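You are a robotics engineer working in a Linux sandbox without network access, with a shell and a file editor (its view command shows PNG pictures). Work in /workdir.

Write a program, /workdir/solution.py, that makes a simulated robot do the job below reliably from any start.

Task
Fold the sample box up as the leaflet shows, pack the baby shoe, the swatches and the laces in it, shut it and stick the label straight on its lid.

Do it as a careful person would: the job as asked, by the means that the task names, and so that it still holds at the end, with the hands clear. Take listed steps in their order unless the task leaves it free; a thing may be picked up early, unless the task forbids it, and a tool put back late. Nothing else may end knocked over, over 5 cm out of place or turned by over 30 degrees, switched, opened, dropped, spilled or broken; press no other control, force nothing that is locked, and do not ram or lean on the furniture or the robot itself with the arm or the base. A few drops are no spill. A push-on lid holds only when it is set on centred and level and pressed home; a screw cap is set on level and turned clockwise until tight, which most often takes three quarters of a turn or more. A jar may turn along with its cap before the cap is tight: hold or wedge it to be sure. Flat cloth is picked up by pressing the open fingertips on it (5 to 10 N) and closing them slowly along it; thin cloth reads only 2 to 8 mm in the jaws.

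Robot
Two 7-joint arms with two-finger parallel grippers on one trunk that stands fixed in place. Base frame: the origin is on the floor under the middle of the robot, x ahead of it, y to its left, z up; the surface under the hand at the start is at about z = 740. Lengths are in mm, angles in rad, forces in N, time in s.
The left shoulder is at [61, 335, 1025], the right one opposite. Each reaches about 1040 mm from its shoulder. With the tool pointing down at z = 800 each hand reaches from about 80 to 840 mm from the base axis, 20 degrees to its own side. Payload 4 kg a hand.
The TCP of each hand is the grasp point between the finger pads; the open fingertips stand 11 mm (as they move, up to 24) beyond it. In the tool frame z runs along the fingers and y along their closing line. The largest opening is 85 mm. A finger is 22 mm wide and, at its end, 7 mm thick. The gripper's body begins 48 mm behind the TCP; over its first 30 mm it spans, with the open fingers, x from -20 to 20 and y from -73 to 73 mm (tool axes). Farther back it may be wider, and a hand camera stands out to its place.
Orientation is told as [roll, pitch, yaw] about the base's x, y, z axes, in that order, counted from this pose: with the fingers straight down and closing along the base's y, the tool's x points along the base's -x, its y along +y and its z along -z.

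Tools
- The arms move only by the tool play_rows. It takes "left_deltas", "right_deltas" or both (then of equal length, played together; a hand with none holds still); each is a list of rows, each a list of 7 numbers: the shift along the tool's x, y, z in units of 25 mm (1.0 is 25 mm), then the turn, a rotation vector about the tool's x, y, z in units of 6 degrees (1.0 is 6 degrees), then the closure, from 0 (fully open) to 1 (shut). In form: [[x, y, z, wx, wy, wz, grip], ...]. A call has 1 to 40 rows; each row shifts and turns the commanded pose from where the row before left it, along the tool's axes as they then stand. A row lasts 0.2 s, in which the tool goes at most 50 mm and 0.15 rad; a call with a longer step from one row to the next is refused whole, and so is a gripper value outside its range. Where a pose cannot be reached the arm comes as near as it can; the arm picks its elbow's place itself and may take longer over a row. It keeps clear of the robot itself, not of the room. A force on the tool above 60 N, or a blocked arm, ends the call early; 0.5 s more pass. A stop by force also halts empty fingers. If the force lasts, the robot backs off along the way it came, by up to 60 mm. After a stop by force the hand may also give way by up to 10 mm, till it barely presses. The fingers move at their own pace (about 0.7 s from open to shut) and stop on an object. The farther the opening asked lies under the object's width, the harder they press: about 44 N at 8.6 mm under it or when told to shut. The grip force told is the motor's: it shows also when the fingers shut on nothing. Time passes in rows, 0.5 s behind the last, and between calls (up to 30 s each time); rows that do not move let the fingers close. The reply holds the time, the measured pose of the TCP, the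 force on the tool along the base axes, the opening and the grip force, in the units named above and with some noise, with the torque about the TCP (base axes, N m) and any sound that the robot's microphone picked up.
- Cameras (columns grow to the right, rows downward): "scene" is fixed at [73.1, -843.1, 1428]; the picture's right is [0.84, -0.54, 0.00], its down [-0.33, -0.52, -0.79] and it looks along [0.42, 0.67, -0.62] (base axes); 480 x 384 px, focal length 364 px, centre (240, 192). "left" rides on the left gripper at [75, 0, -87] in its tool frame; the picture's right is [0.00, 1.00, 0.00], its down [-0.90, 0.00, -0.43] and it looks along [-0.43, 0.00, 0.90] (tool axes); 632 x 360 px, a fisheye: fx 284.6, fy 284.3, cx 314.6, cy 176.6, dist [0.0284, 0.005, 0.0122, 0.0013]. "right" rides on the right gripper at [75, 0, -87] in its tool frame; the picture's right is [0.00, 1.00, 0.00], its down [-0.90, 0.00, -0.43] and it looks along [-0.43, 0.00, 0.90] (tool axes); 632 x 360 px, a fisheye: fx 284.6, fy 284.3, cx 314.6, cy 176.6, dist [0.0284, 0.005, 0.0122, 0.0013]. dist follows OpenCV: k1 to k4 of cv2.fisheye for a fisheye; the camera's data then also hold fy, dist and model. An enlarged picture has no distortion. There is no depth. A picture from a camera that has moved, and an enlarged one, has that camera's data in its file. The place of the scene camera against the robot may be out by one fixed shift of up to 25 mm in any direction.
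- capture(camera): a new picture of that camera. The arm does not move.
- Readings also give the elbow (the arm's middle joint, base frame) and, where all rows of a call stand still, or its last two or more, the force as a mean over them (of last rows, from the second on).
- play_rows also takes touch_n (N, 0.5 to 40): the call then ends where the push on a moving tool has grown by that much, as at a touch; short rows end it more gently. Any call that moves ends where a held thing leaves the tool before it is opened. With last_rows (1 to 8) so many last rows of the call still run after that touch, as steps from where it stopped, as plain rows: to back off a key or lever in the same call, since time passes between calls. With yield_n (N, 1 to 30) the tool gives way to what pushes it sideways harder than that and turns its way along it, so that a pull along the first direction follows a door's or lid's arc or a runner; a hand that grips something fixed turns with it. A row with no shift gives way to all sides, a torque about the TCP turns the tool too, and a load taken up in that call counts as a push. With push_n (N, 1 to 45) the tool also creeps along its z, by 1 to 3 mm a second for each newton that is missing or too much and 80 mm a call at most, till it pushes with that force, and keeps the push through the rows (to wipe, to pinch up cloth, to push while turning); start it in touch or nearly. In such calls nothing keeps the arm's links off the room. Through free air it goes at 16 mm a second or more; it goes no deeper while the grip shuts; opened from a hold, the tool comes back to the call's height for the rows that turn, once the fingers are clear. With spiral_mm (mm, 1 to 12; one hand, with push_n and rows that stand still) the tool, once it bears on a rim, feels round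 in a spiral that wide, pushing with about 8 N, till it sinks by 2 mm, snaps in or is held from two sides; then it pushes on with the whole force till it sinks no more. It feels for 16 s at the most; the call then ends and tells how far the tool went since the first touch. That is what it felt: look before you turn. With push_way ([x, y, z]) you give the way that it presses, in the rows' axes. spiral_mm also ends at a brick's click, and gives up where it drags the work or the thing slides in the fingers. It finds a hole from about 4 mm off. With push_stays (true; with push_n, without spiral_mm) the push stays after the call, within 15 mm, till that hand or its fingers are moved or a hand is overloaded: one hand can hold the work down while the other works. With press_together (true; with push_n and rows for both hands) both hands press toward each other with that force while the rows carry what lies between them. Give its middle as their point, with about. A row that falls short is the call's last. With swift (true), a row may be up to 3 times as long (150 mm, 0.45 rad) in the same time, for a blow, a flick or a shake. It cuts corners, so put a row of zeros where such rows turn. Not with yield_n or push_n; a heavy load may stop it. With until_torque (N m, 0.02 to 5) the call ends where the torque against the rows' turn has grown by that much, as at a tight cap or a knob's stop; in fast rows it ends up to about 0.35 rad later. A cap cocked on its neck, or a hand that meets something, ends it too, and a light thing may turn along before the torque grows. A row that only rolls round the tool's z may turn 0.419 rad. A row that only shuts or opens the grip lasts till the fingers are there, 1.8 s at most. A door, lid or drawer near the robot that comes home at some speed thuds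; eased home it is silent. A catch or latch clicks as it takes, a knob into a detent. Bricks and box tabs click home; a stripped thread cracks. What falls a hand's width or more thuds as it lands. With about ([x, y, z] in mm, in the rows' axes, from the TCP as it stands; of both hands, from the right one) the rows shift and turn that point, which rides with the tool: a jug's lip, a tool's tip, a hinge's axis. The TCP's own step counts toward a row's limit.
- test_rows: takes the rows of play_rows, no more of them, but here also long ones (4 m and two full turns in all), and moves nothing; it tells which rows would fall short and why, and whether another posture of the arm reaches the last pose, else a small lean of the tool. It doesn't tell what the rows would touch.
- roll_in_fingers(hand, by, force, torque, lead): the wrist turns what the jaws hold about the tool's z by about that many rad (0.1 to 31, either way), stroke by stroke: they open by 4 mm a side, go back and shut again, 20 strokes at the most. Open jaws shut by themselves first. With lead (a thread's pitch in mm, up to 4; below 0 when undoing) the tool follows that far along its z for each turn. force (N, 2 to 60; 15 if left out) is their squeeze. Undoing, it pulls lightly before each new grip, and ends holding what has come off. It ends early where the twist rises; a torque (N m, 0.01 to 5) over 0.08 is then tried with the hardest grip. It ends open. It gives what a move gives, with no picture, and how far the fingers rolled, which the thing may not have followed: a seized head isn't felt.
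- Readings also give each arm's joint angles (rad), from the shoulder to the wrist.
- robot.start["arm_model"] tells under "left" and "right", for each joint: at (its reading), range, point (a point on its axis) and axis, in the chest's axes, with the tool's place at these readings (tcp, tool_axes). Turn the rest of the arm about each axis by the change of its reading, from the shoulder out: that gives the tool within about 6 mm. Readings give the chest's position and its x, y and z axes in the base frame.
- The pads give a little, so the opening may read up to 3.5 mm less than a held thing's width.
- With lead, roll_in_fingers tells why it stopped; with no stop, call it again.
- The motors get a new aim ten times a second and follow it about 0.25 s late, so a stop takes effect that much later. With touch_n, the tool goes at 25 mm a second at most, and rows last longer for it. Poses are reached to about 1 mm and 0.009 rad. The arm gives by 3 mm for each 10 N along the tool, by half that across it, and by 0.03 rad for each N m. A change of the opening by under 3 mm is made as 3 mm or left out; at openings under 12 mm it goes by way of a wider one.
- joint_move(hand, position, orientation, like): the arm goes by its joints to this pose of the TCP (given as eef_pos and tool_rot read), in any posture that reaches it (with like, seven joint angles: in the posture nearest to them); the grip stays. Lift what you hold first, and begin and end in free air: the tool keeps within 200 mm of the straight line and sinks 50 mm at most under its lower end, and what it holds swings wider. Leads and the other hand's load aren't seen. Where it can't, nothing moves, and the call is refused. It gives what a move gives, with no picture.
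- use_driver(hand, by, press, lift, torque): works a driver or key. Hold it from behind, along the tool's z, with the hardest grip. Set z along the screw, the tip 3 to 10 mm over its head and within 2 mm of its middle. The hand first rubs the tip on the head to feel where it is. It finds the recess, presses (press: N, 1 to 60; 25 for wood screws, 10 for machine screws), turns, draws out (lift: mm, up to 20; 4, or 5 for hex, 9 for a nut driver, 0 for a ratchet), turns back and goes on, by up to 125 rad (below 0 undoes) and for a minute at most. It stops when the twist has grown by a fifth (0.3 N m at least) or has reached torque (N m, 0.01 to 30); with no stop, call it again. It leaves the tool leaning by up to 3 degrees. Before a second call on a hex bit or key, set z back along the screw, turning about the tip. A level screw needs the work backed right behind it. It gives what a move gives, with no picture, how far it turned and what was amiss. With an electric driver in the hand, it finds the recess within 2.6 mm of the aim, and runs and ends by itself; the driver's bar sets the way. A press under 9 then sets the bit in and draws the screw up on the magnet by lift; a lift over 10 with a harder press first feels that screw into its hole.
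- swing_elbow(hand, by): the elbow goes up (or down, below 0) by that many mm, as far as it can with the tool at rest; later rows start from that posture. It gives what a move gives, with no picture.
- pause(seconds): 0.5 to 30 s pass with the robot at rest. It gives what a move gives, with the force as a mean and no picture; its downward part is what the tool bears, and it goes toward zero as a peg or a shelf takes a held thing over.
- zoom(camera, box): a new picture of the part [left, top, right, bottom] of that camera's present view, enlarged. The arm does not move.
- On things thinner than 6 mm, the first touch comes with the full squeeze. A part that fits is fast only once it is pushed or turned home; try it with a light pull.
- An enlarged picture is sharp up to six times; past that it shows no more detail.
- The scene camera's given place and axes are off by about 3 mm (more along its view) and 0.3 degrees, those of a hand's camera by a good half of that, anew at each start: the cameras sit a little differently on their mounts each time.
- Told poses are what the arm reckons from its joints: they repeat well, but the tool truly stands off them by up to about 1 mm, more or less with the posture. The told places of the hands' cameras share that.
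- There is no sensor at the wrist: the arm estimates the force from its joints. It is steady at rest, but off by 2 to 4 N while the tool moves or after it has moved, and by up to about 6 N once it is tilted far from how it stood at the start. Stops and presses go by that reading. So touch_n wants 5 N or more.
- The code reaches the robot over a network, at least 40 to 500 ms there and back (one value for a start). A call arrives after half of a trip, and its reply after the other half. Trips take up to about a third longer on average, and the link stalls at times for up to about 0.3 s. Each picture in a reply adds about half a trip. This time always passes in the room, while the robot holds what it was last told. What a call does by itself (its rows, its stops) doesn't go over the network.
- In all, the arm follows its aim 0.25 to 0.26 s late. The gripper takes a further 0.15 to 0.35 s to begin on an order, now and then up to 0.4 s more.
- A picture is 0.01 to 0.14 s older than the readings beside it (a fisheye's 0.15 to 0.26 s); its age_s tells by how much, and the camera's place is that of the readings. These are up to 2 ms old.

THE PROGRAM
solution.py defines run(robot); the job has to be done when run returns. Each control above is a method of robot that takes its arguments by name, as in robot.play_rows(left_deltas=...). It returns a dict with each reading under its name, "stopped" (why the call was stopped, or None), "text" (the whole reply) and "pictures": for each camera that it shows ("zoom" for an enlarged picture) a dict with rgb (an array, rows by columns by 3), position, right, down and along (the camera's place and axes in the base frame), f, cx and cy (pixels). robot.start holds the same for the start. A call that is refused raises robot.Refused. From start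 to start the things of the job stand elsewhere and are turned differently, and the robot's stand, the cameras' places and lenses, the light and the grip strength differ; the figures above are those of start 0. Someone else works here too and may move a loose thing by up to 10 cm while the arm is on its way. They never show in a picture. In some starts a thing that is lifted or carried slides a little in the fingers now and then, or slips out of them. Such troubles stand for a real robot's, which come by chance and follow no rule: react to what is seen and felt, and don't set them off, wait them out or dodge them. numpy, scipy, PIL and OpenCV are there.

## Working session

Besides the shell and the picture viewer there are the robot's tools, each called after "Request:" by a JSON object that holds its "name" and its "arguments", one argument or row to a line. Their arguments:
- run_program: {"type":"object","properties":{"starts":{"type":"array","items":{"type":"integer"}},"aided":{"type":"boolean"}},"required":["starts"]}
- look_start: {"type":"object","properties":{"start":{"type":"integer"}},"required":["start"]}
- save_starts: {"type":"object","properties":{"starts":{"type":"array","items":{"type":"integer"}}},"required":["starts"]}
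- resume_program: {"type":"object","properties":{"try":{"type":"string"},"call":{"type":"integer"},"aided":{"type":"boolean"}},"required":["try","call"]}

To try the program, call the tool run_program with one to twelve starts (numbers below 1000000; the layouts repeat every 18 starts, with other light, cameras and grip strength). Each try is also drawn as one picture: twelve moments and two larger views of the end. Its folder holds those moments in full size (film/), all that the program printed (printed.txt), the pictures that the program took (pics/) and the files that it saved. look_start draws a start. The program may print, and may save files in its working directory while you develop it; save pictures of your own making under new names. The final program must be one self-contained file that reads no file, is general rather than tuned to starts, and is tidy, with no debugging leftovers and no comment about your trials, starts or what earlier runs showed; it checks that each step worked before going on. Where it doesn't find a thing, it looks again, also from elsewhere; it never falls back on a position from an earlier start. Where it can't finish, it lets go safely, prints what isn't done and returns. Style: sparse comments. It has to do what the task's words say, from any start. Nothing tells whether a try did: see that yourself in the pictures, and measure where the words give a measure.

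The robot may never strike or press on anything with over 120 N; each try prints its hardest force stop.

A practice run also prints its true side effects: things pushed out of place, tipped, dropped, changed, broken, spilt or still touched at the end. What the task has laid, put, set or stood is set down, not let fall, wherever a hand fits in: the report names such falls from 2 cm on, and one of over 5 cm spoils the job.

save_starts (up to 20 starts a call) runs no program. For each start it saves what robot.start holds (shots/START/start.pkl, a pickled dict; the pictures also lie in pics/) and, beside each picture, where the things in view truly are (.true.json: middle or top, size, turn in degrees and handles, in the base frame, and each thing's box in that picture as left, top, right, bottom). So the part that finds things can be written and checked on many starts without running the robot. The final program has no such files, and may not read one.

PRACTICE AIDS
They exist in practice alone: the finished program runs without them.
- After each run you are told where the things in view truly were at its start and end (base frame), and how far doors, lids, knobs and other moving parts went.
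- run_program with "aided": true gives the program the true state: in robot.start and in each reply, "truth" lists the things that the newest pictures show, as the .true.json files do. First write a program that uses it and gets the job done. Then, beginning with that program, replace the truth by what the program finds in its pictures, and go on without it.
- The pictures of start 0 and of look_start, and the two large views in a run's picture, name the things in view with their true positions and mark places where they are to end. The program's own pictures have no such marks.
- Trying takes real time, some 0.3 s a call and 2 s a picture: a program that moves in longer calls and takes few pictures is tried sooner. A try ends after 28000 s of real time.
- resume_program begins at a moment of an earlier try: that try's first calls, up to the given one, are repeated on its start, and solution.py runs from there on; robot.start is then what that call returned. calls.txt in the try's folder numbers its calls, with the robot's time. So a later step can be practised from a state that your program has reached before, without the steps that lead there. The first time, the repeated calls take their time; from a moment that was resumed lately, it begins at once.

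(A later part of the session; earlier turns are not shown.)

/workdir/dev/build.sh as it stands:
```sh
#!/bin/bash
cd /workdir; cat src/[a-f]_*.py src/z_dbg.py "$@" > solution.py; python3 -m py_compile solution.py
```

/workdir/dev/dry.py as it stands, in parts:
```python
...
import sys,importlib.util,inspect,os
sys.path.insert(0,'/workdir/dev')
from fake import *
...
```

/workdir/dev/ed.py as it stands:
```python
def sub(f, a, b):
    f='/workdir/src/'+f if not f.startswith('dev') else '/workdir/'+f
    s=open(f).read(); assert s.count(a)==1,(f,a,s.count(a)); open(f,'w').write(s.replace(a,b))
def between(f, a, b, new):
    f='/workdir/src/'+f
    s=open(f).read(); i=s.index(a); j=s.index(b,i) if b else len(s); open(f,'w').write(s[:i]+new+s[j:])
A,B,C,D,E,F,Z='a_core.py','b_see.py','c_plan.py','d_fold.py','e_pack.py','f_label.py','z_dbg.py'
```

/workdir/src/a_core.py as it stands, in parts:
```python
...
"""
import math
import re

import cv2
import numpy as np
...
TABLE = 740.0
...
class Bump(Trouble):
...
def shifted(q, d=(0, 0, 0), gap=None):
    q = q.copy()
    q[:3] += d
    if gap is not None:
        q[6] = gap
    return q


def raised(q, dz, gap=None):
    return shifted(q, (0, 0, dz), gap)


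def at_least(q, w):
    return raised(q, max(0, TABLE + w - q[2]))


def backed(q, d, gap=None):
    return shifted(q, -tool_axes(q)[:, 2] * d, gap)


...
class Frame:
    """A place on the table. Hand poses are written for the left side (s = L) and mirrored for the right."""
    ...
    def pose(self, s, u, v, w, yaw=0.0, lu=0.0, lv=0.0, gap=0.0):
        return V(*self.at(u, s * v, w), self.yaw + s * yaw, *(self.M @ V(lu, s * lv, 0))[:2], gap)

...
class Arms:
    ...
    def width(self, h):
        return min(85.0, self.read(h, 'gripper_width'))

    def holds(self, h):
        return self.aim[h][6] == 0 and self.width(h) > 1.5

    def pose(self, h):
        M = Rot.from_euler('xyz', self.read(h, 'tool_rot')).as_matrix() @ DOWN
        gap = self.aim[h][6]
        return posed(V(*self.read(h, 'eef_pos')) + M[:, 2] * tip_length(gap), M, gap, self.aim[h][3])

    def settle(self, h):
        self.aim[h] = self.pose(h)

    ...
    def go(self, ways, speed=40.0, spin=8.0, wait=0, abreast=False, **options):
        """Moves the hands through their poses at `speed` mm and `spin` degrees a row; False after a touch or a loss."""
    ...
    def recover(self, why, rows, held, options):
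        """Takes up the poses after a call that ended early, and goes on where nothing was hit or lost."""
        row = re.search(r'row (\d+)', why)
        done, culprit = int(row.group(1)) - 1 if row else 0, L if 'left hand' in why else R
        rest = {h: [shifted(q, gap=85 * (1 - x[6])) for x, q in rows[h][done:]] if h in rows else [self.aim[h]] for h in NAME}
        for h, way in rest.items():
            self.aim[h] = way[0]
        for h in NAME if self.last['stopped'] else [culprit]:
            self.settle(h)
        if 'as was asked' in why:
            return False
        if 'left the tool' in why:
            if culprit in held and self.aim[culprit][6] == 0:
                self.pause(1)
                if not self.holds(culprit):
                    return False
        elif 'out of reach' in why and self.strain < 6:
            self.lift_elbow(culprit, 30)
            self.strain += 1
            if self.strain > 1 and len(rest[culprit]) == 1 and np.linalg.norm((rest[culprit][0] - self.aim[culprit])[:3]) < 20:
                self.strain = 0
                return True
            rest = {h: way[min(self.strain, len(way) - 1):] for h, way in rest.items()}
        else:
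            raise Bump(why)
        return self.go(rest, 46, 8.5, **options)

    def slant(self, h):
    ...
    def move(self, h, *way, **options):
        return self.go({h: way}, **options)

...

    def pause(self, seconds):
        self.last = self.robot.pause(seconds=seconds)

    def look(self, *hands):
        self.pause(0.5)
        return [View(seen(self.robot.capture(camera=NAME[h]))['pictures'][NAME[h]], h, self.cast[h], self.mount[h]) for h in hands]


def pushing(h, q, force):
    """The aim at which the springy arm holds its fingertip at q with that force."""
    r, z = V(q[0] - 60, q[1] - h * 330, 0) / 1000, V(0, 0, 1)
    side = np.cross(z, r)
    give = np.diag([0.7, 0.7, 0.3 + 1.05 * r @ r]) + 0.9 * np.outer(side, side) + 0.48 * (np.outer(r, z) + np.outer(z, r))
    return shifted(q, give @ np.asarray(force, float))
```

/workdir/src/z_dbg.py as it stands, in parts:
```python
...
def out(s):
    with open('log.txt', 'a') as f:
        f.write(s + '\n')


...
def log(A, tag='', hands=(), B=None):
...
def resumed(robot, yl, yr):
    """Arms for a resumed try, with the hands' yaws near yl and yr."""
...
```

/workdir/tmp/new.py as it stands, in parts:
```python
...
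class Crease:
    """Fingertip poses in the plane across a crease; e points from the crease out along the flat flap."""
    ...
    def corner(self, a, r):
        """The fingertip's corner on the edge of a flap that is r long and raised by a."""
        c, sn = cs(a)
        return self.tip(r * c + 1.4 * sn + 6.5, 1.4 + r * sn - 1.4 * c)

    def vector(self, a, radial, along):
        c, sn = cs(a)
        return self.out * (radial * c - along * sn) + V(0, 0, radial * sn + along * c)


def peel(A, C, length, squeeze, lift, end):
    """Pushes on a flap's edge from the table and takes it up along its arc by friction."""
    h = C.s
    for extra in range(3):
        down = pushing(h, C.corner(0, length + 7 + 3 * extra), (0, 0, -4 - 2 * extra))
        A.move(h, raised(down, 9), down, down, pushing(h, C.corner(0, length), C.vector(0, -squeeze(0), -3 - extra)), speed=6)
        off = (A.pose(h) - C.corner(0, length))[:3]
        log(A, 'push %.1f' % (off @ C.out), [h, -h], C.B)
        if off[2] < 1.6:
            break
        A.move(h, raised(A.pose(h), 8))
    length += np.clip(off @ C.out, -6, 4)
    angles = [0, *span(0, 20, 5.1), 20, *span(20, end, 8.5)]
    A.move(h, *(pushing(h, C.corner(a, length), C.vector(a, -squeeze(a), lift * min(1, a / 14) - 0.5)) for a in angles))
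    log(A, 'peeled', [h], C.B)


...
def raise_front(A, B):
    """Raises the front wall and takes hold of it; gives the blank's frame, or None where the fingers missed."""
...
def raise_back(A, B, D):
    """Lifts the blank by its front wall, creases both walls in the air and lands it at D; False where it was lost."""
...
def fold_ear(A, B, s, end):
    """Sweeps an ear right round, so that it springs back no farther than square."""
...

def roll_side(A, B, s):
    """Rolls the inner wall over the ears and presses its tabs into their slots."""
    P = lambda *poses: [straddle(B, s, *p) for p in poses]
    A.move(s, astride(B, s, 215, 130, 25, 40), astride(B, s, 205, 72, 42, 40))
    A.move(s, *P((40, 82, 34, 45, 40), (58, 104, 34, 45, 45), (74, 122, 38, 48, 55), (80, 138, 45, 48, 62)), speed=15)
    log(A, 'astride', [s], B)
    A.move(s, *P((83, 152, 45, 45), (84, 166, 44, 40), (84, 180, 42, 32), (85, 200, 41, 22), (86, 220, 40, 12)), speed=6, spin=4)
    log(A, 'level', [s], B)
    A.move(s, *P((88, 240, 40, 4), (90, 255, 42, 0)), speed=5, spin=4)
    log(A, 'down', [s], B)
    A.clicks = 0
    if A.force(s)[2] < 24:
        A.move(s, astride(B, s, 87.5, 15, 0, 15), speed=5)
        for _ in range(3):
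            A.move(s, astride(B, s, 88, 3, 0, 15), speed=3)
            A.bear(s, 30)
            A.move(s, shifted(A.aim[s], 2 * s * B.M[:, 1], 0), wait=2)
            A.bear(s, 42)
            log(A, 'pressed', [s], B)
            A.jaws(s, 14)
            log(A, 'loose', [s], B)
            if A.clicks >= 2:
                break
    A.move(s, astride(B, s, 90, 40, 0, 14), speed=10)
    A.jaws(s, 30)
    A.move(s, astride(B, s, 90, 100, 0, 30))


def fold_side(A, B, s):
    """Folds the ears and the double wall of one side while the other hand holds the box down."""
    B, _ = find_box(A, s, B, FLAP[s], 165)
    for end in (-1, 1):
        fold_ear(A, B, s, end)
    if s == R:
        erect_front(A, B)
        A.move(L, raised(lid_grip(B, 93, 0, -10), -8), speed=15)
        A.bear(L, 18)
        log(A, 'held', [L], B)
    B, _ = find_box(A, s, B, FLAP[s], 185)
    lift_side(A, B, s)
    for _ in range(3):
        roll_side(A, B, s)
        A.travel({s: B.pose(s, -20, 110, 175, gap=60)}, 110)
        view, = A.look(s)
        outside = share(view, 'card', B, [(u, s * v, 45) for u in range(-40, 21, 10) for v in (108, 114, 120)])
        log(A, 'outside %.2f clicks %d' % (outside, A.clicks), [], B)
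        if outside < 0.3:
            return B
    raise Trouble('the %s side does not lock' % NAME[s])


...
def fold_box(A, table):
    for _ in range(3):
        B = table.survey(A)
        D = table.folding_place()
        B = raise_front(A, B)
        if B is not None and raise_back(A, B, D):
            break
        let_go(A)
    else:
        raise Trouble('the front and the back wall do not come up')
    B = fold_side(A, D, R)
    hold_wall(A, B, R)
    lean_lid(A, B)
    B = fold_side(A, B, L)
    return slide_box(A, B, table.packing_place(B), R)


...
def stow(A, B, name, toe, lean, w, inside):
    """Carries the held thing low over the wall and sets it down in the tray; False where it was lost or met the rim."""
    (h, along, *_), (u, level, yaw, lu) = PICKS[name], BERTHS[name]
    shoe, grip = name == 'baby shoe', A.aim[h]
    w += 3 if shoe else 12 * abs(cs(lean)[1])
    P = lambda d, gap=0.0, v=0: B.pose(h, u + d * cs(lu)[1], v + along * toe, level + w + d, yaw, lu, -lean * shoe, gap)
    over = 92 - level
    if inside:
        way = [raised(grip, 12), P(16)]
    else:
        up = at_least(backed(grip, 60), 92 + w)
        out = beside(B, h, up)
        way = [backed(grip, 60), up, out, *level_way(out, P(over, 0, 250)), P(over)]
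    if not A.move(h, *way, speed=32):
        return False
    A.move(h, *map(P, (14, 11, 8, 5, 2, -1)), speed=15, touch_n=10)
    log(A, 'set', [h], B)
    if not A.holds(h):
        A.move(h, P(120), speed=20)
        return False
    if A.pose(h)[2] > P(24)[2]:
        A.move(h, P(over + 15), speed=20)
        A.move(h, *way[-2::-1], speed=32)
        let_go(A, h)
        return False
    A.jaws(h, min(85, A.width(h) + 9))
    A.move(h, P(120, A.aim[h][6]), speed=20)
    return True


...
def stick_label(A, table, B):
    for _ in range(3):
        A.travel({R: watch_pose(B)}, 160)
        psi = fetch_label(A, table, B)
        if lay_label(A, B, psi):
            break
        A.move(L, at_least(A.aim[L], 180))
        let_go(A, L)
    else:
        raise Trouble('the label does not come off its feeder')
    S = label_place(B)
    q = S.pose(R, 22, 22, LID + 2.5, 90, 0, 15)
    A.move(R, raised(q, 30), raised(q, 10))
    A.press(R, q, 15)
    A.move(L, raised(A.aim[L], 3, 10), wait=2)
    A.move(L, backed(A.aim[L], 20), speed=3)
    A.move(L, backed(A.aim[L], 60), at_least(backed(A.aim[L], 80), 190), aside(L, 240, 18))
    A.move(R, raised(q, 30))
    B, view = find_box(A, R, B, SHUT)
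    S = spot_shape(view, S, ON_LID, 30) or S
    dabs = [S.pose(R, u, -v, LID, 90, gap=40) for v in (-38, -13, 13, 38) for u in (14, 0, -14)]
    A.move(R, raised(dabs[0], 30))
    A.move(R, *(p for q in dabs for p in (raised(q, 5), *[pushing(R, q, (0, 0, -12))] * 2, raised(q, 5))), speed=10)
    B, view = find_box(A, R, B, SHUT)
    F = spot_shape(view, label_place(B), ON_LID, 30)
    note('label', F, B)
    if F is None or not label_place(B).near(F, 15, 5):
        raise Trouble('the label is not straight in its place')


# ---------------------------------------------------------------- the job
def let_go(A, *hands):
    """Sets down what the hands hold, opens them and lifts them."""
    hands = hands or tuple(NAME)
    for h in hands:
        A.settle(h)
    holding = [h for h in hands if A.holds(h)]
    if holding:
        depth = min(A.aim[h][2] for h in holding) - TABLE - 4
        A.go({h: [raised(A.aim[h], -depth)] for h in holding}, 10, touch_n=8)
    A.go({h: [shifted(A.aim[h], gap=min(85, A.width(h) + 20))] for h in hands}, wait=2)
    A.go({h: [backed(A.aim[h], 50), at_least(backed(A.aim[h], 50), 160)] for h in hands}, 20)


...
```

Request:
{"name": "resume_program", "arguments": {
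  "try": "059_start373",
  "call": 14,
  "aided": true
}}

```text
start 373: the program ran to its end; ended at 38 s after 14 calls; force stops 0; side effects: sample box is still touched; sample box front is still touched; picture: runs/061_start373/film.png
truly, at the start (base frame, mm): sample box middle [376.0, -65.0, 741.0], turned -94.0 degrees; baby shoe middle [333.0, -393.0, 762.0], turned 62.0 degrees; sample box inside top [380.0, -65.0, 743.0], turned -94.0 degrees; swatches middle [458.0, -433.0, 748.0], turned 109.0 degrees; laces middle [290.0, 190.0, 749.0], turned 91.0 degrees; label middle [482.0, 255.0, 815.0], turned -123.0 degrees; leaflet middle [739.0, -459.0, 873.0], turned -90.0 degrees; football boot middle [433.0, -558.0, 775.0], turned 90.0 degrees; sample box left back ear middle [481.0, 46.0, 741.0], turned to 0.0 degrees (shut 90.0, open 0.0); sample box left wall top middle [388.0, 99.0, 741.0], turned to 0.0 degrees (shut 90.0, open 0.0); sample box left outer wall middle [385.0, 62.0, 741.0], turned to 0.0 degrees (shut 90.0, open 0.0); label feeder middle [513.0, 234.0, 777.0], turned -123.0 degrees; sample box left inner wall middle [391.0, 136.0, 741.0], turned to 0.0 degrees (shut 90.0, open 0.0); sample box left lid wing middle [579.0, 27.0, 741.0], turned to 0.0 degrees (shut 90.0, open 0.0); sample box right lid wing middle [562.0, -187.0, 741.0], turned to 0.0 degrees (shut 90.0, open 0.0); sample box back wall middle [474.0, -72.0, 741.0], turned to -0.0 degrees (shut 90.0, open 0.0)
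truly, at the end (base frame, mm): sample box middle [377.0, -65.0, 741.0], turned -94.0 degrees; baby shoe middle [333.0, -393.0, 762.0], turned 62.0 degrees; sample box inside top [381.0, -66.0, 743.0], turned -94.0 degrees; swatches middle [458.0, -433.0, 748.0], turned 109.0 degrees; laces middle [290.0, 190.0, 749.0], turned 91.0 degrees; label middle [482.0, 255.0, 815.0], turned -123.0 degrees; sample box front wall middle [279.0, -59.0, 741.0], turned to 0.0 degrees (shut 90.0, open 0.0); sample box back wall middle [475.0, -72.0, 741.0], turned to 0.0 degrees (shut 90.0, open 0.0); sample box right front ear middle [272.0, -177.0, 742.0], turned to 0.0 degrees (shut 90.0, open 0.0); sample box right outer wall middle [368.0, -192.0, 742.0], turned to 0.0 degrees (shut 90.0, open 0.0); sample box right back ear middle [465.0, -190.0, 742.0], turned to 0.1 degrees (shut 90.0, open 0.0); sample box left outer wall middle [386.0, 62.0, 742.0], turned to 0.2 degrees (shut 90.0, open 0.0); sample box right wall top middle [366.0, -230.0, 742.0], turned to -0.0 degrees (shut 90.0, open 0.0); sample box left front ear middle [288.0, 60.0, 742.0], turned to 0.0 degrees (shut 90.0, open 0.0); sample box left back ear middle [481.0, 47.0, 741.0], turned to 0.0 degrees (shut 90.0, open 0.0); sample box left wall top middle [388.0, 99.0, 742.0], turned to -0.0 degrees (shut 90.0, open 0.0)
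truly, parts that move: sample box left back ear turns from 90 (shut) to 0 (open) degrees: 0 at the start, 0 to 0 on the way, 0 at the end; sample box left wall top turns from 90 (shut) to 0 (open) degrees: 0 at the start, 0 to 0 on the way, -0 at the end; sample box left outer wall turns from 90 (shut) to 0 (open) degrees: 0 at the start, 0 to 0.2 on the way, 0.2 at the end; sample box left inner wall turns from 90 (shut) to 0 (open) degrees: 0 at the start, 0 to 0 on the way, 0 at the end; sample box left lid wing turns from 90 (shut) to 0 (open) degrees: 0 at the start, 0 to 0 on the way, 0 at the end; sample box right lid wing turns from 90 (shut) to 0 (open) degrees: 0 at the start, 0 to 0 on the way, 0 at the end; sample box back wall turns from 90 (shut) to 0 (open) degrees: -0 at the start, -0 to -0 on the way, 0 at the end; sample box front wall turns from 90 (shut) to 0 (open) degrees: 0 at the start, 0 to 0 on the way, 0 at the end
```

```bash
cd /workdir; cat runs/061_start373/log.txt | cut -c1-200
```

```text
start t28 r[-144.7 -29.4 6.4] d[0 0 0] f[-1 1 -1] e16 j52,31,-3|6,14,24 l[10.4 -24.5 6.0] d[0 0 0] f[5 -1 27] e64 j24,50,-16|-28,34,-6 box-0,0,0/0
[ 2.298e+02 -8.390e+01  7.464e+02 -9.400e+01  2.000e-01 -0.000e+00
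  0.000e+00][229.5 -84.5 740.  -94.2   0.    0.    0. ]
step t30 r[-145.4 -30.4 7.2] d[0 -0 0] f[-1 0 -1] e10 j53,31,-2|6,14,23 box-0,0,0/0
step t30 r[-144.8 -31.0 4.2] d[-0 1 0] f[-0 -0 -1] e11 j53,31,-2|6,13,23 box-0,0,0/0
step t31 r[-144.9 -30.5 0.9] d[-0 0 1] f[-1 0 -0] e10 j53,32,-2|6,12,23 box-0,0,0/0
step t32 r[-144.6 -30.3 0.2] d[-1 -0 -2] f[-1 -1 5] e10 j54,32,-1|6,12,23 box-0,0,0/0
step t33 r[-144.6 -30.3 0.2] d[-1 -0 -2] f[-1 -1 5] e10 j54,32,-2|6,12,23 box-0,0,0/0
step t34 r[-141.8 -30.8 0.0] d[-0 0 -1] f[-2 -0 3] e11 j53,32,-2|7,13,23 box-0,0,0/0
step t34 r[-138.8 -31.2 0.1] d[0 1 -1] f[-2 -0 3] e11 j52,32,-2|7,13,24 box-0,0,0/0
step t35 r[-138.0 -31.0 0.1] d[3 0 -1] f[-8 1 4] e13 j51,32,-3|7,13,24 box-0,0,0/0
step t36 r[-137.4 -31.0 0.1] d[6 0 -1] f[-13 2 1] e13 j50,32,-3|7,14,25 box-0,0,0/0
step t37 r[-135.7 -32.2 0.1] d[7 1 -0] f[-16 1 2] e15 j50,33,-3|7,14,25 box1,0,0/0
```

```bash
cd /workdir; cat > dev/t_373.py <<'EOF'


def run(robot):
    A = resumed(robot, 176, -94)
    B = Frame(376.3, -65.2, -4.2)
    C = Crease(B, R, (-64, 30), (-1, 0), 90)
    log(A, 'start', [R, L], B)
    down = pushing(R, C.corner(0, 74.5), (0, 0, -4))
    push = pushing(R, C.corner(0, 67.5), C.vector(0, -13, -3))
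    for n in (2, 3, 4, 3, 4):
        try:
            A.move(R, *[raised(down, 9), down, down, push][:n], speed=6)
            log(A, 'step %d' % n, [R], B)
        except Bump as why:
            log(A, 'bump %d' % n, [R], B)
            out(A.last['text'])
        A.move(R, raised(A.pose(R), 4), raised(C.corner(0, 74.5), 6))
EOF
dev/build.sh dev/t_373.py
```

```text
(no output)
```

Request:
{"name": "resume_program", "arguments": {
  "try": "059_start373",
  "call": 14
}}

```text
start 373: the program ran to its end; ended at 42 s after 12 calls; force stops 0; side effects: sample box is still touched; picture: runs/062_start373/film.png
truly, at the start (base frame, mm): sample box middle [376.0, -65.0, 741.0], turned -94.0 degrees; baby shoe middle [333.0, -393.0, 762.0], turned 62.0 degrees; sample box inside top [380.0, -65.0, 743.0], turned -94.0 degrees; swatches middle [458.0, -433.0, 748.0], turned 109.0 degrees; laces middle [290.0, 190.0, 749.0], turned 91.0 degrees; label middle [482.0, 255.0, 815.0], turned -123.0 degrees; leaflet middle [739.0, -459.0, 873.0], turned -90.0 degrees; football boot middle [433.0, -558.0, 775.0], turned 90.0 degrees; sample box left back ear middle [481.0, 46.0, 741.0], turned to 0.0 degrees (shut 90.0, open 0.0); sample box left wall top middle [388.0, 99.0, 741.0], turned to 0.0 degrees (shut 90.0, open 0.0); sample box left outer wall middle [385.0, 62.0, 741.0], turned to 0.0 degrees (shut 90.0, open 0.0); label feeder middle [513.0, 234.0, 777.0], turned -123.0 degrees; sample box left inner wall middle [391.0, 136.0, 741.0], turned to 0.0 degrees (shut 90.0, open 0.0); sample box left lid wing middle [579.0, 27.0, 741.0], turned to 0.0 degrees (shut 90.0, open 0.0); sample box right lid wing middle [562.0, -187.0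, 741.0], turned to 0.0 degrees (shut 90.0, open 0.0); sample box back wall middle [474.0, -72.0, 741.0], turned to -0.0 degrees (shut 90.0, open 0.0)
truly, at the end (base frame, mm): sample box middle [377.0, -65.0, 741.0], turned -94.0 degrees; baby shoe middle [333.0, -393.0, 762.0], turned 62.0 degrees; sample box inside top [381.0, -66.0, 743.0], turned -94.0 degrees; swatches middle [458.0, -433.0, 748.0], turned 109.0 degrees; laces middle [290.0, 190.0, 749.0], turned 91.0 degrees; label middle [482.0, 255.0, 815.0], turned -123.0 degrees; sample box front wall middle [280.0, -59.0, 742.0], turned to 0.9 degrees (shut 90.0, open 0.0); sample box back wall middle [475.0, -72.0, 741.0], turned to 0.0 degrees (shut 90.0, open 0.0); sample box right front ear middle [273.0, -177.0, 742.0], turned to 0.0 degrees (shut 90.0, open 0.0); sample box right outer wall middle [369.0, -193.0, 741.0], turned to 0.0 degrees (shut 90.0, open 0.0); sample box right back ear middle [466.0, -190.0, 742.0], turned to 0.1 degrees (shut 90.0, open 0.0); sample box left outer wall middle [386.0, 62.0, 742.0], turned to 0.3 degrees (shut 90.0, open 0.0); sample box right wall top middle [366.0, -230.0, 742.0], turned to -0.0 degrees (shut 90.0, open 0.0); sample box left front ear middle [289.0, 59.0, 742.0], turned to 0.0 degrees (shut 90.0, open 0.0); sample box left back ear middle [481.0, 47.0, 741.0], turned to 0.0 degrees (shut 90.0, open 0.0); sample box left wall top middle [388.0, 99.0, 742.0], turned to -0.0 degrees (shut 90.0, open 0.0)
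truly, parts that move: sample box left back ear turns from 90 (shut) to 0 (open) degrees: 0 at the start, 0 to 0 on the way, 0 at the end; sample box left wall top turns from 90 (shut) to 0 (open) degrees: 0 at the start, 0 to 0 on the way, -0 at the end; sample box left outer wall turns from 90 (shut) to 0 (open) degrees: 0 at the start, 0 to 0.3 on the way, 0.3 at the end; sample box left inner wall turns from 90 (shut) to 0 (open) degrees: 0 at the start, 0 to 0 on the way, 0 at the end; sample box left lid wing turns from 90 (shut) to 0 (open) degrees: 0 at the start, 0 to 0 on the way, 0 at the end; sample box right lid wing turns from 90 (shut) to 0 (open) degrees: 0 at the start, 0 to 0 on the way, 0 at the end; sample box back wall turns from 90 (shut) to 0 (open) degrees: -0 at the start, -0 to -0 on the way, 0 at the end; sample box front wall turns from 90 (shut) to 0 (open) degrees: 0 at the start, 0 to 1.2 on the way, 0.9 at the end
```

```bash
cd /workdir; cat runs/062_start373/log.txt | cut -c1-200; ls runs/059_start373/ -la
```

```text
start t28 r[-144.7 -29.4 6.4] d[0 0 0] f[-1 1 -1] e16 j52,31,-3|6,14,24 l[10.4 -24.5 6.0] d[0 0 0] f[5 -1 27] e64 j24,50,-16|-28,34,-6
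step 2 t30 r[-145.0 -30.7 -0.1] d[-0 0 -1] f[1 -1 5] e10 j54,32,-1|6,12,23
step 3 t32 r[-146.7 -30.4 -0.1] d[1 -0 -1] f[-4 -0 8] e10 j53,32,-2|6,12,23
step 4 t35 r[-135.7 -31.8 -0.1] d[7 1 -0] f[-17 3 2] e13 j50,33,-3|7,14,25
step 3 t38 r[-146.5 -30.5 -0.1] d[1 0 -1] f[-5 2 5] e12 j53,32,-2|7,12,22
step 4 t41 r[-136.0 -31.0 0.0] d[8 0 -0] f[-16 4 2] e15 j50,33,-4|7,14,25
total 1176
drwxr-xr-x   4 agent agent    4096 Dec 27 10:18 .
drwxr-xr-x 139 agent agent    4096 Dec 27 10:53 ..
-rw-r--r--   1 agent agent     323 Jan  1  1970 calls.txt
drwxr-xr-x   2 agent agent    4096 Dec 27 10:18 film
-rw-r--r--   1 agent agent 1104989 Jan  1  1970 film.png
-rw-r--r--   1 agent agent     760 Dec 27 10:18 log.txt
drwxr-xr-x   2 agent agent    4096 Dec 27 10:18 pics
-rw-r--r--   1 agent agent     294 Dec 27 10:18 printed.txt
-rw-r--r--   1 agent agent   66492 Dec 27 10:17 solution.py
```

```bash
cd /workdir; cat > dev/t_373.py <<'EOF'


def run(robot):
    out(robot.start['text'])
    A = resumed(robot, 176, -94)
    B = Frame(376.3, -65.2, -4.2)
    log(A, 'start', [R, L], B)
    A.look(R)
EOF
dev/build.sh dev/t_373.py
```

```text
(no output)
```

Request:
{"name": "resume_program", "arguments": {
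  "try": "059_start373",
  "call": 16
}}

```text
start 373: the program ran to its end; ended at 32 s after 4 calls; force stops 1, the hardest at 60 N; side effects: sample box is still touched; picture: runs/063_start373/film.png
truly, at the start (base frame, mm): sample box middle [376.0, -65.0, 741.0], turned -94.0 degrees; baby shoe middle [333.0, -393.0, 762.0], turned 62.0 degrees; sample box inside top [380.0, -65.0, 743.0], turned -94.0 degrees; swatches middle [458.0, -433.0, 748.0], turned 109.0 degrees; laces middle [290.0, 190.0, 749.0], turned 91.0 degrees; label middle [482.0, 255.0, 815.0], turned -123.0 degrees; leaflet middle [739.0, -459.0, 873.0], turned -90.0 degrees; football boot middle [433.0, -558.0, 775.0], turned 90.0 degrees; sample box left back ear middle [481.0, 46.0, 741.0], turned to 0.0 degrees (shut 90.0, open 0.0); sample box left wall top middle [388.0, 99.0, 741.0], turned to 0.0 degrees (shut 90.0, open 0.0); sample box left outer wall middle [385.0, 62.0, 741.0], turned to 0.0 degrees (shut 90.0, open 0.0); label feeder middle [513.0, 234.0, 777.0], turned -123.0 degrees; sample box left inner wall middle [391.0, 136.0, 741.0], turned to 0.0 degrees (shut 90.0, open 0.0); sample box left lid wing middle [579.0, 27.0, 741.0], turned to 0.0 degrees (shut 90.0, open 0.0); sample box right lid wing middle [562.0, -187.0, 741.0], turned to 0.0 degrees (shut 90.0, open 0.0); sample box back wall middle [474.0, -72.0, 741.0], turned to -0.0 degrees (shut 90.0, open 0.0)
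truly, at the end (base frame, mm): sample box middle [376.0, -65.0, 741.0], turned -94.0 degrees; baby shoe middle [333.0, -393.0, 762.0], turned 62.0 degrees; sample box inside top [380.0, -65.0, 743.0], turned -94.0 degrees; swatches middle [458.0, -433.0, 748.0], turned 109.0 degrees; laces middle [290.0, 190.0, 749.0], turned 91.0 degrees; label middle [482.0, 255.0, 815.0], turned -123.0 degrees; sample box front wall middle [278.0, -58.0, 742.0], turned to 0.0 degrees (shut 90.0, open 0.0); sample box back wall middle [473.0, -72.0, 741.0], turned to 0.0 degrees (shut 90.0, open 0.0); sample box right front ear middle [270.0, -176.0, 742.0], turned to 0.0 degrees (shut 90.0, open 0.0); sample box right outer wall middle [366.0, -192.0, 742.0], turned to 0.0 degrees (shut 90.0, open 0.0); sample box right back ear middle [463.0, -191.0, 742.0], turned to 0.0 degrees (shut 90.0, open 0.0); sample box left outer wall middle [385.0, 62.0, 742.0], turned to 0.0 degrees (shut 90.0, open 0.0); sample box right wall top middle [363.0, -229.0, 742.0], turned to -0.0 degrees (shut 90.0, open 0.0); sample box left back ear middle [481.0, 46.0, 742.0], turned to 0.0 degrees (shut 90.0, open 0.0); sample box left front ear middle [288.0, 61.0, 742.0], turned to 0.0 degrees (shut 90.0, open 0.0); sample box left wall top middle [388.0, 99.0, 742.0], turned to -0.0 degrees (shut 90.0, open 0.0)
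truly, parts that move: sample box left back ear turns from 90 (shut) to 0 (open) degrees: 0 at the start, 0 to 0 on the way, 0 at the end; sample box left wall top turns from 90 (shut) to 0 (open) degrees: 0 at the start, 0 to 0 on the way, -0 at the end; sample box left outer wall turns from 90 (shut) to 0 (open) degrees: 0 at the start, 0 to 0 on the way, 0 at the end; sample box left inner wall turns from 90 (shut) to 0 (open) degrees: 0 at the start, 0 to 0 on the way, 0 at the end; sample box left lid wing turns from 90 (shut) to 0 (open) degrees: 0 at the start, 0 to 0 on the way, 0 at the end; sample box right lid wing turns from 90 (shut) to 0 (open) degrees: 0 at the start, 0 to 0 on the way, 0 at the end; sample box back wall turns from 90 (shut) to 0 (open) degrees: -0 at the start, -0 to -0 on the way, 0 at the end; sample box front wall turns from 90 (shut) to 0 (open) degrees: 0 at the start, 0 to 0 on the way, 0 at the end
```

```bash
cd /workdir; cat runs/063_start373/log.txt | cut -c1-300; cat runs/063_start373/calls.txt | tail -8
```

```text
t: 30.4
left_eef_pos: [390.7, -80.3, 768.0]
left_tool_rot: [0.46, -0.21, 3.018]
left_wrist_force: [1.2, 0.8, 3.7]
left_ft_torque: [0.37, 0.42, -0.05]
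left_gripper_width: 0.0
left_finger_force: 26.5
left_joint angles: [0.419, 0.887, -0.295, 1.688, -0.499, 0.602, -0.113]
left_elbow: [358.9, 202.8, 1291.9]
right_eef_pos: [228.4, -85.2, 768.2]
right_tool_rot: [0.004, -0.002, -1.648]
right_wrist_force: [-0.2, 0.0, -1.1]
right_ft_torque: [0.03, -0.08, 0.13]
right_gripper_width: 0.0
right_finger_force: 0.1
right_joint angles: [0.932, 0.555, -0.045, 2.344, 0.115, 0.244, 0.412]
right_elbow: [196.0, -155.0, 1381.9]
right joints allow a turn about the tool's z of: [4.538, -3.84]
chest position: [0.1, 0.1, 1024.9]
chest axes: [[1.0, 0.0, 0.0], [0.0, 1.0, 0.0], [0.0, 0.0, 1.0]]
stops so far: 1, the hardest at 60 N
start t30 r[-145.9 -30.8 4.4] d[0 0 0] f[-0 -0 -1] e13 j53,31,-2|6,13,23 l[10.5 -24.3 7.1] d[0 0 0] f[1 1 4] e65 j24,50,-16|-28,34,-6
13 26.6 s play_rows
14 28.1 s play_rows
15 29.5 s play_rows
16 30.4 s play_rows
17 30.5 s capture
18 30.7 s capture
19 32.0 s pause
20 32.2 s capture
```

```bash
cd /workdir; python3 - <<'EOF'
import sys; sys.path.insert(0,'/workdir/dev')
from ed import *
sub(A,"import math\nimport re\n","import math\nimport re\nfrom contextlib import contextmanager\n")
sub(A,"""        else:
            raise Bump(why)
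""","""        else:
            if -culprit not in rows:
                self.move(-culprit, *rest[-culprit])
            raise Bump(why)
""")
sub(A,"""    def pause(self, seconds):""",'''    def let_go(self, *hands):
        """Sets down what the hands hold, opens them and lifts them."""
        for h in hands:
            self.settle(h)
        holding = [h for h in hands if self.holds(h)]
        if holding:
            depth = min(self.aim[h][2] for h in holding) - TABLE - 4
            self.go({h: [raised(self.aim[h], -depth)] for h in holding}, 10, touch_n=8)
        self.go({h: [shifted(self.aim[h], gap=min(85, self.width(h) + 20))] for h in hands}, wait=2)
        self.go({h: [backed(self.aim[h], 50), at_least(backed(self.aim[h], 50), 160)] for h in hands}, 20)

    @contextmanager
    def attempt(self, *hands):
        """A step that a bump breaks off, after which these hands let go."""
        try:
            yield
        except Bump:
            self.let_go(*hands)

    def pause(self, seconds):''')
between(F,"def let_go(A, *hands):","def run(robot):","")
sub(F,"        let_go(A, L)\n","        A.let_go(L)\n")
sub(F,"            let_go(A)\n","            A.let_go(L, R)\n")
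sub(E,"        let_go(A, h)\n        return False","        A.let_go(h)\n        return False")
sub(E,"            let_go(A, h)\n","            A.let_go(h)\n")
between(D,"    for extra in range(3):\n        down","    length += np.clip",'''    for extra in range(3):
        down = pushing(h, C.corner(0, length + 7 + 3 * extra), (0, 0, -4 - 2 * extra))
        with suppress(Bump):
            A.move(h, raised(down, 9), down, down, pushing(h, C.corner(0, length), C.vector(0, -squeeze(0), -3 - extra)), speed=6)
        off = (A.pose(h) - C.corner(0, length))[:3]
        log(A, 'push %.1f' % (off @ C.out), [h, -h], C.B)
        if off[2] < 1.6 and A.last['stopped'] is None and off @ C.out < 5:
            break
        A.move(h, raised(A.pose(h), 8))
''')
sub(A,"from contextlib import contextmanager","from contextlib import contextmanager, suppress")
sub(D,"""        B = raise_front(A, B)
        if B is not None and raise_back(A, B, D):
            break
        let_go(A)
""","""        with suppress(Bump):
            B = raise_front(A, B)
            if B is not None and raise_back(A, B, D):
                break
        A.let_go(L, R)
""")
sub(D,"""        roll_side(A, B, s)
        A.travel""","""        with A.attempt(s):
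            roll_side(A, B, s)
        A.travel""")
sub(D,"""    for end in (-1, 1):
        fold_ear(A, B, s, end)
""","""    for end in (-1, 1):
        fold_ear(A, B, s, end)
""")
EOF
grep -n "let_go" src/*.py
```

```text
src/a_core.py:343:    def let_go(self, *hands):
src/a_core.py:360:            self.let_go(*hands)
src/d_fold.py:294:        A.let_go(L, R)
src/e_pack.py:126:        A.let_go(h)
src/e_pack.py:160:            A.let_go(h)
src/f_label.py:84:        A.let_go(L)
src/f_label.py:125:            A.let_go(L, R)
```

```bash
cd /workdir; python3 - <<'EOF'
import sys; sys.path.insert(0,'/workdir/dev')
from ed import *
between(A,"    @contextmanager","    def pause(self, seconds):","")
sub(A,"from contextlib import contextmanager, suppress","from contextlib import suppress")
sub(D,"""        with A.attempt(s):
            roll_side(A, B, s)
""","""        try:
            roll_side(A, B, s)
        except Bump:
            A.let_go(s)
""")
sub(D,"off[2] < 1.6 and A.last['stopped'] is None and off @ C.out < 5","off[2] < 1.6 and off @ C.out < 5")
EOF
dev/build.sh; cat dev/dry.py | head -70; cd dev; NEAR=12 OMP_NUM_THREADS=1 timeout 500 python3 dry.py 0 1 2>&1 | cut -c1-170 | tail
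```

```text
"""Kinematic dry run of solution.py with mocked vision. usage: dry.py start..."""
import sys,importlib.util,inspect,os
sys.path.insert(0,'/workdir/dev')
from fake import *
import p1
from multiprocessing import Pool
H={'baby shoe':44,'swatches':17,'laces':18,'boot':70,'label':75}
BOOT={1:(483,-408),2:(433,-458),3:(433,-408),4:(433,-458),6:(583,-458),7:(433,-508),9:(433,-358),10:(583,-408),11:(483,-508),12:(483,-358),13:(433,-558),15:(483,-458),16:(483,-408)}
def hand(p,M,g):
    tip=p+M[:,2]*np.interp(g,[0,21,42,64,85],[23.8,23.5,21.6,17.6,10.8]); P=[]
    for s,x,y in ((0,11,g/2+6.5),(15,11,g/2+13),(33,13,g/2+20),(51,15,g/2+32),(70,18,(g/2+32+62+g*.15)/2),(90,20,62+g*.15),(130,32,32),(200,32,32),(270,32,32),(333,32,32)):
        P+=[(a*x,b*y,-s) for a in(-1,0,1) for b in(-1,1)]
    P+=[(x,y,-s) for x in(58,92,-58) for y in(-20,20) for s in(96,139)]
    return tip+np.array(P)@M.T
def one(n):
    sp=importlib.util.spec_from_file_location('sol','/workdir/solution.py'); m=importlib.util.module_from_spec(sp); sp.loader.exec_module(m)
    T=p1.scene(n); th={}
    for k in ('baby shoe','swatches','laces','boot','feeder'):
        try: F=p1.tf(T,k); th['label' if k=='feeder' else k]=m.Frame(*F.o[:2],F.yaw)
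        except KeyError: th[k]=m.Frame(*BOOT[n],0)
    b=T['sample box']; B0=m.Frame(*b['centre'][:2],wrap(b['yaw']+90))
    msgs={}; gone=set()
    def where():
        fs=[f for f in inspect.stack() if f.filename.endswith('solution.py') and f.function not in('go','move','travel','jaws','shut','press','<genexpr>','bear')]
        return '%s:%d'%(fs[0].function,fs[0].lineno)
    def say(kind,val,extra=''):
        k=(where(),kind)
        if k not in msgs or val<msgs[k][0]: msgs[k]=(val,extra)
    class F2(Fake):
        def play_rows(s,**kw):
            hs=[h for h in s.K if kw.get(h+'_deltas')]; N=len(kw[hs[0]+'_deltas']); w=where()
            for i in range(N):
                for h in hs:
                    p,M=s.P[h]; r=V(*kw[h+'_deltas'][i])
                    assert np.linalg.norm(r[:3])<=2.0 and np.linalg.norm(r[3:6])*math.radians(6)<=0.15 and 0<=r[6]<=1,r
                    p=p+M@r[:3]*25; M=M@turn(r[3:6],6); s.g[h]=85*(1-r[6]); s.P[h]=(p,M)
                    s.q[h],e,a=s.K[h].ik(p,M,s.q[h],1,15)
                    if e+a*3>3: say(h[0]+' short',-round(e+a*3),str(np.degrees(s.q[h]).astype(int).tolist()))
                    P=hand(p,M,s.g[h])
                    for k,F in th.items():
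                        if k in gone or (w.startswith('pick') and k==state['name']): continue
                        o=m.OUTLINE[k]; q=F.local(P)
                        for lo,hi,top in ([(o.min(0),o.max(0),H[k])] if not(k=='label' and w.startswith('fetch')) else [((-14,-60),(96,60),75)]):
                            d=np.maximum(np.maximum(lo-q[:,:2],q[:,:2]-hi).max(1),q[:,2]-top).min()
                            if d<6: say(h[0]+' hits '+k,round(d))
                    if P[18:,2].min()<745: say(h[0]+' table',round(P[18:,2].min()-740))
                (P,r),(Q,u)=s.body('left'),s.body('right')
                d=np.linalg.norm(P[:,None]-Q[None],axis=-1)-r[:,None]-u[None]
                if d.min()<NEAR: say('near',int(d.min()),str(tuple(map(int,np.unravel_index(d.argmin(),d.shape)))))
            s.t+=N*0.2+0.7; s.n+=1
            return s.reply('heard: click, click')
    state={'name':None}
    m.out=lambda s:None; m.log=lambda *a,**k:None; m.trace=lambda A:None; places=[]
    m.note=lambda *a: places.append(np.round(a[2:]).astype(int).tolist()) if a[0]=='place' else grips.append([int(a[1][3]),int(a[2]),int(a[3])]) if a[0]=='grip' else None; grips=[]
    m.Arms.look=lambda A,*h:[m.View.__new__(m.View) for _ in h]
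    class VV:
        def __init__(s,*a): s.hand=a[1] if a else 1
        def remount(s,m): pass
    m.View=VV; m.Arms.look=lambda A,*hs:[VV(0,h) for h in hs]
    m.spot_blank=lambda v:B0; m.edge_marks=lambda *a:[range(200)]; m.fit_mounts=lambda *a:{1:0,-1:0}; m.fit_edges=lambda v,F,*a:(F,0)
    m.table_edge=lambda *a:th['boot'].o[0]-205-50*(n in(8,13,4,11) and {8:1}.get(n,0)); m.spot=lambda v,name,*a,**k:th[name]; m.spot_shape=lambda v,F,*a:F
    m.Arms.holds=lambda A,h:A.aim[h][6]==0; m.Arms.bear=lambda *a:None; m.Arms.lift_elbow=lambda *a:None
    def width(A,h):
        f=inspect.stack()[1].function
        return {'baby shoe':33,'swatches':66,'laces':76}[state['name']] if f in('pick','stow') else 6 if f=='fold_wing' else min(85,A.read(h,'gripper_width'))
    m.Arms.width=width
    def share(v,c,*a): return 0 if c=='card' or state['name'] not in gone else 1
    m.share=share
    pack0,pick0=m.pack,m.pick
    def pack(A,t,B,name): state['name']=name; return pack0(A,t,B,name)
== 0 t490 calls 191 [[460, -130, 0, 15, 300, 613], [390, -140, -12, 18, 291, 655]] psi 75 [[-222, 0, 32], [-14, 0, 35], [-14, 0, 35], [52, 0, 49]]
== 1 t480 calls 191 [[520, 40, 24, 3, 279, 619], [480, 30, 0, 29, 316, 641]] psi 80 [[-80, 0, 41], [-8, 0, 52], [-8, 0, 34], [79, 0, 65]]
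```

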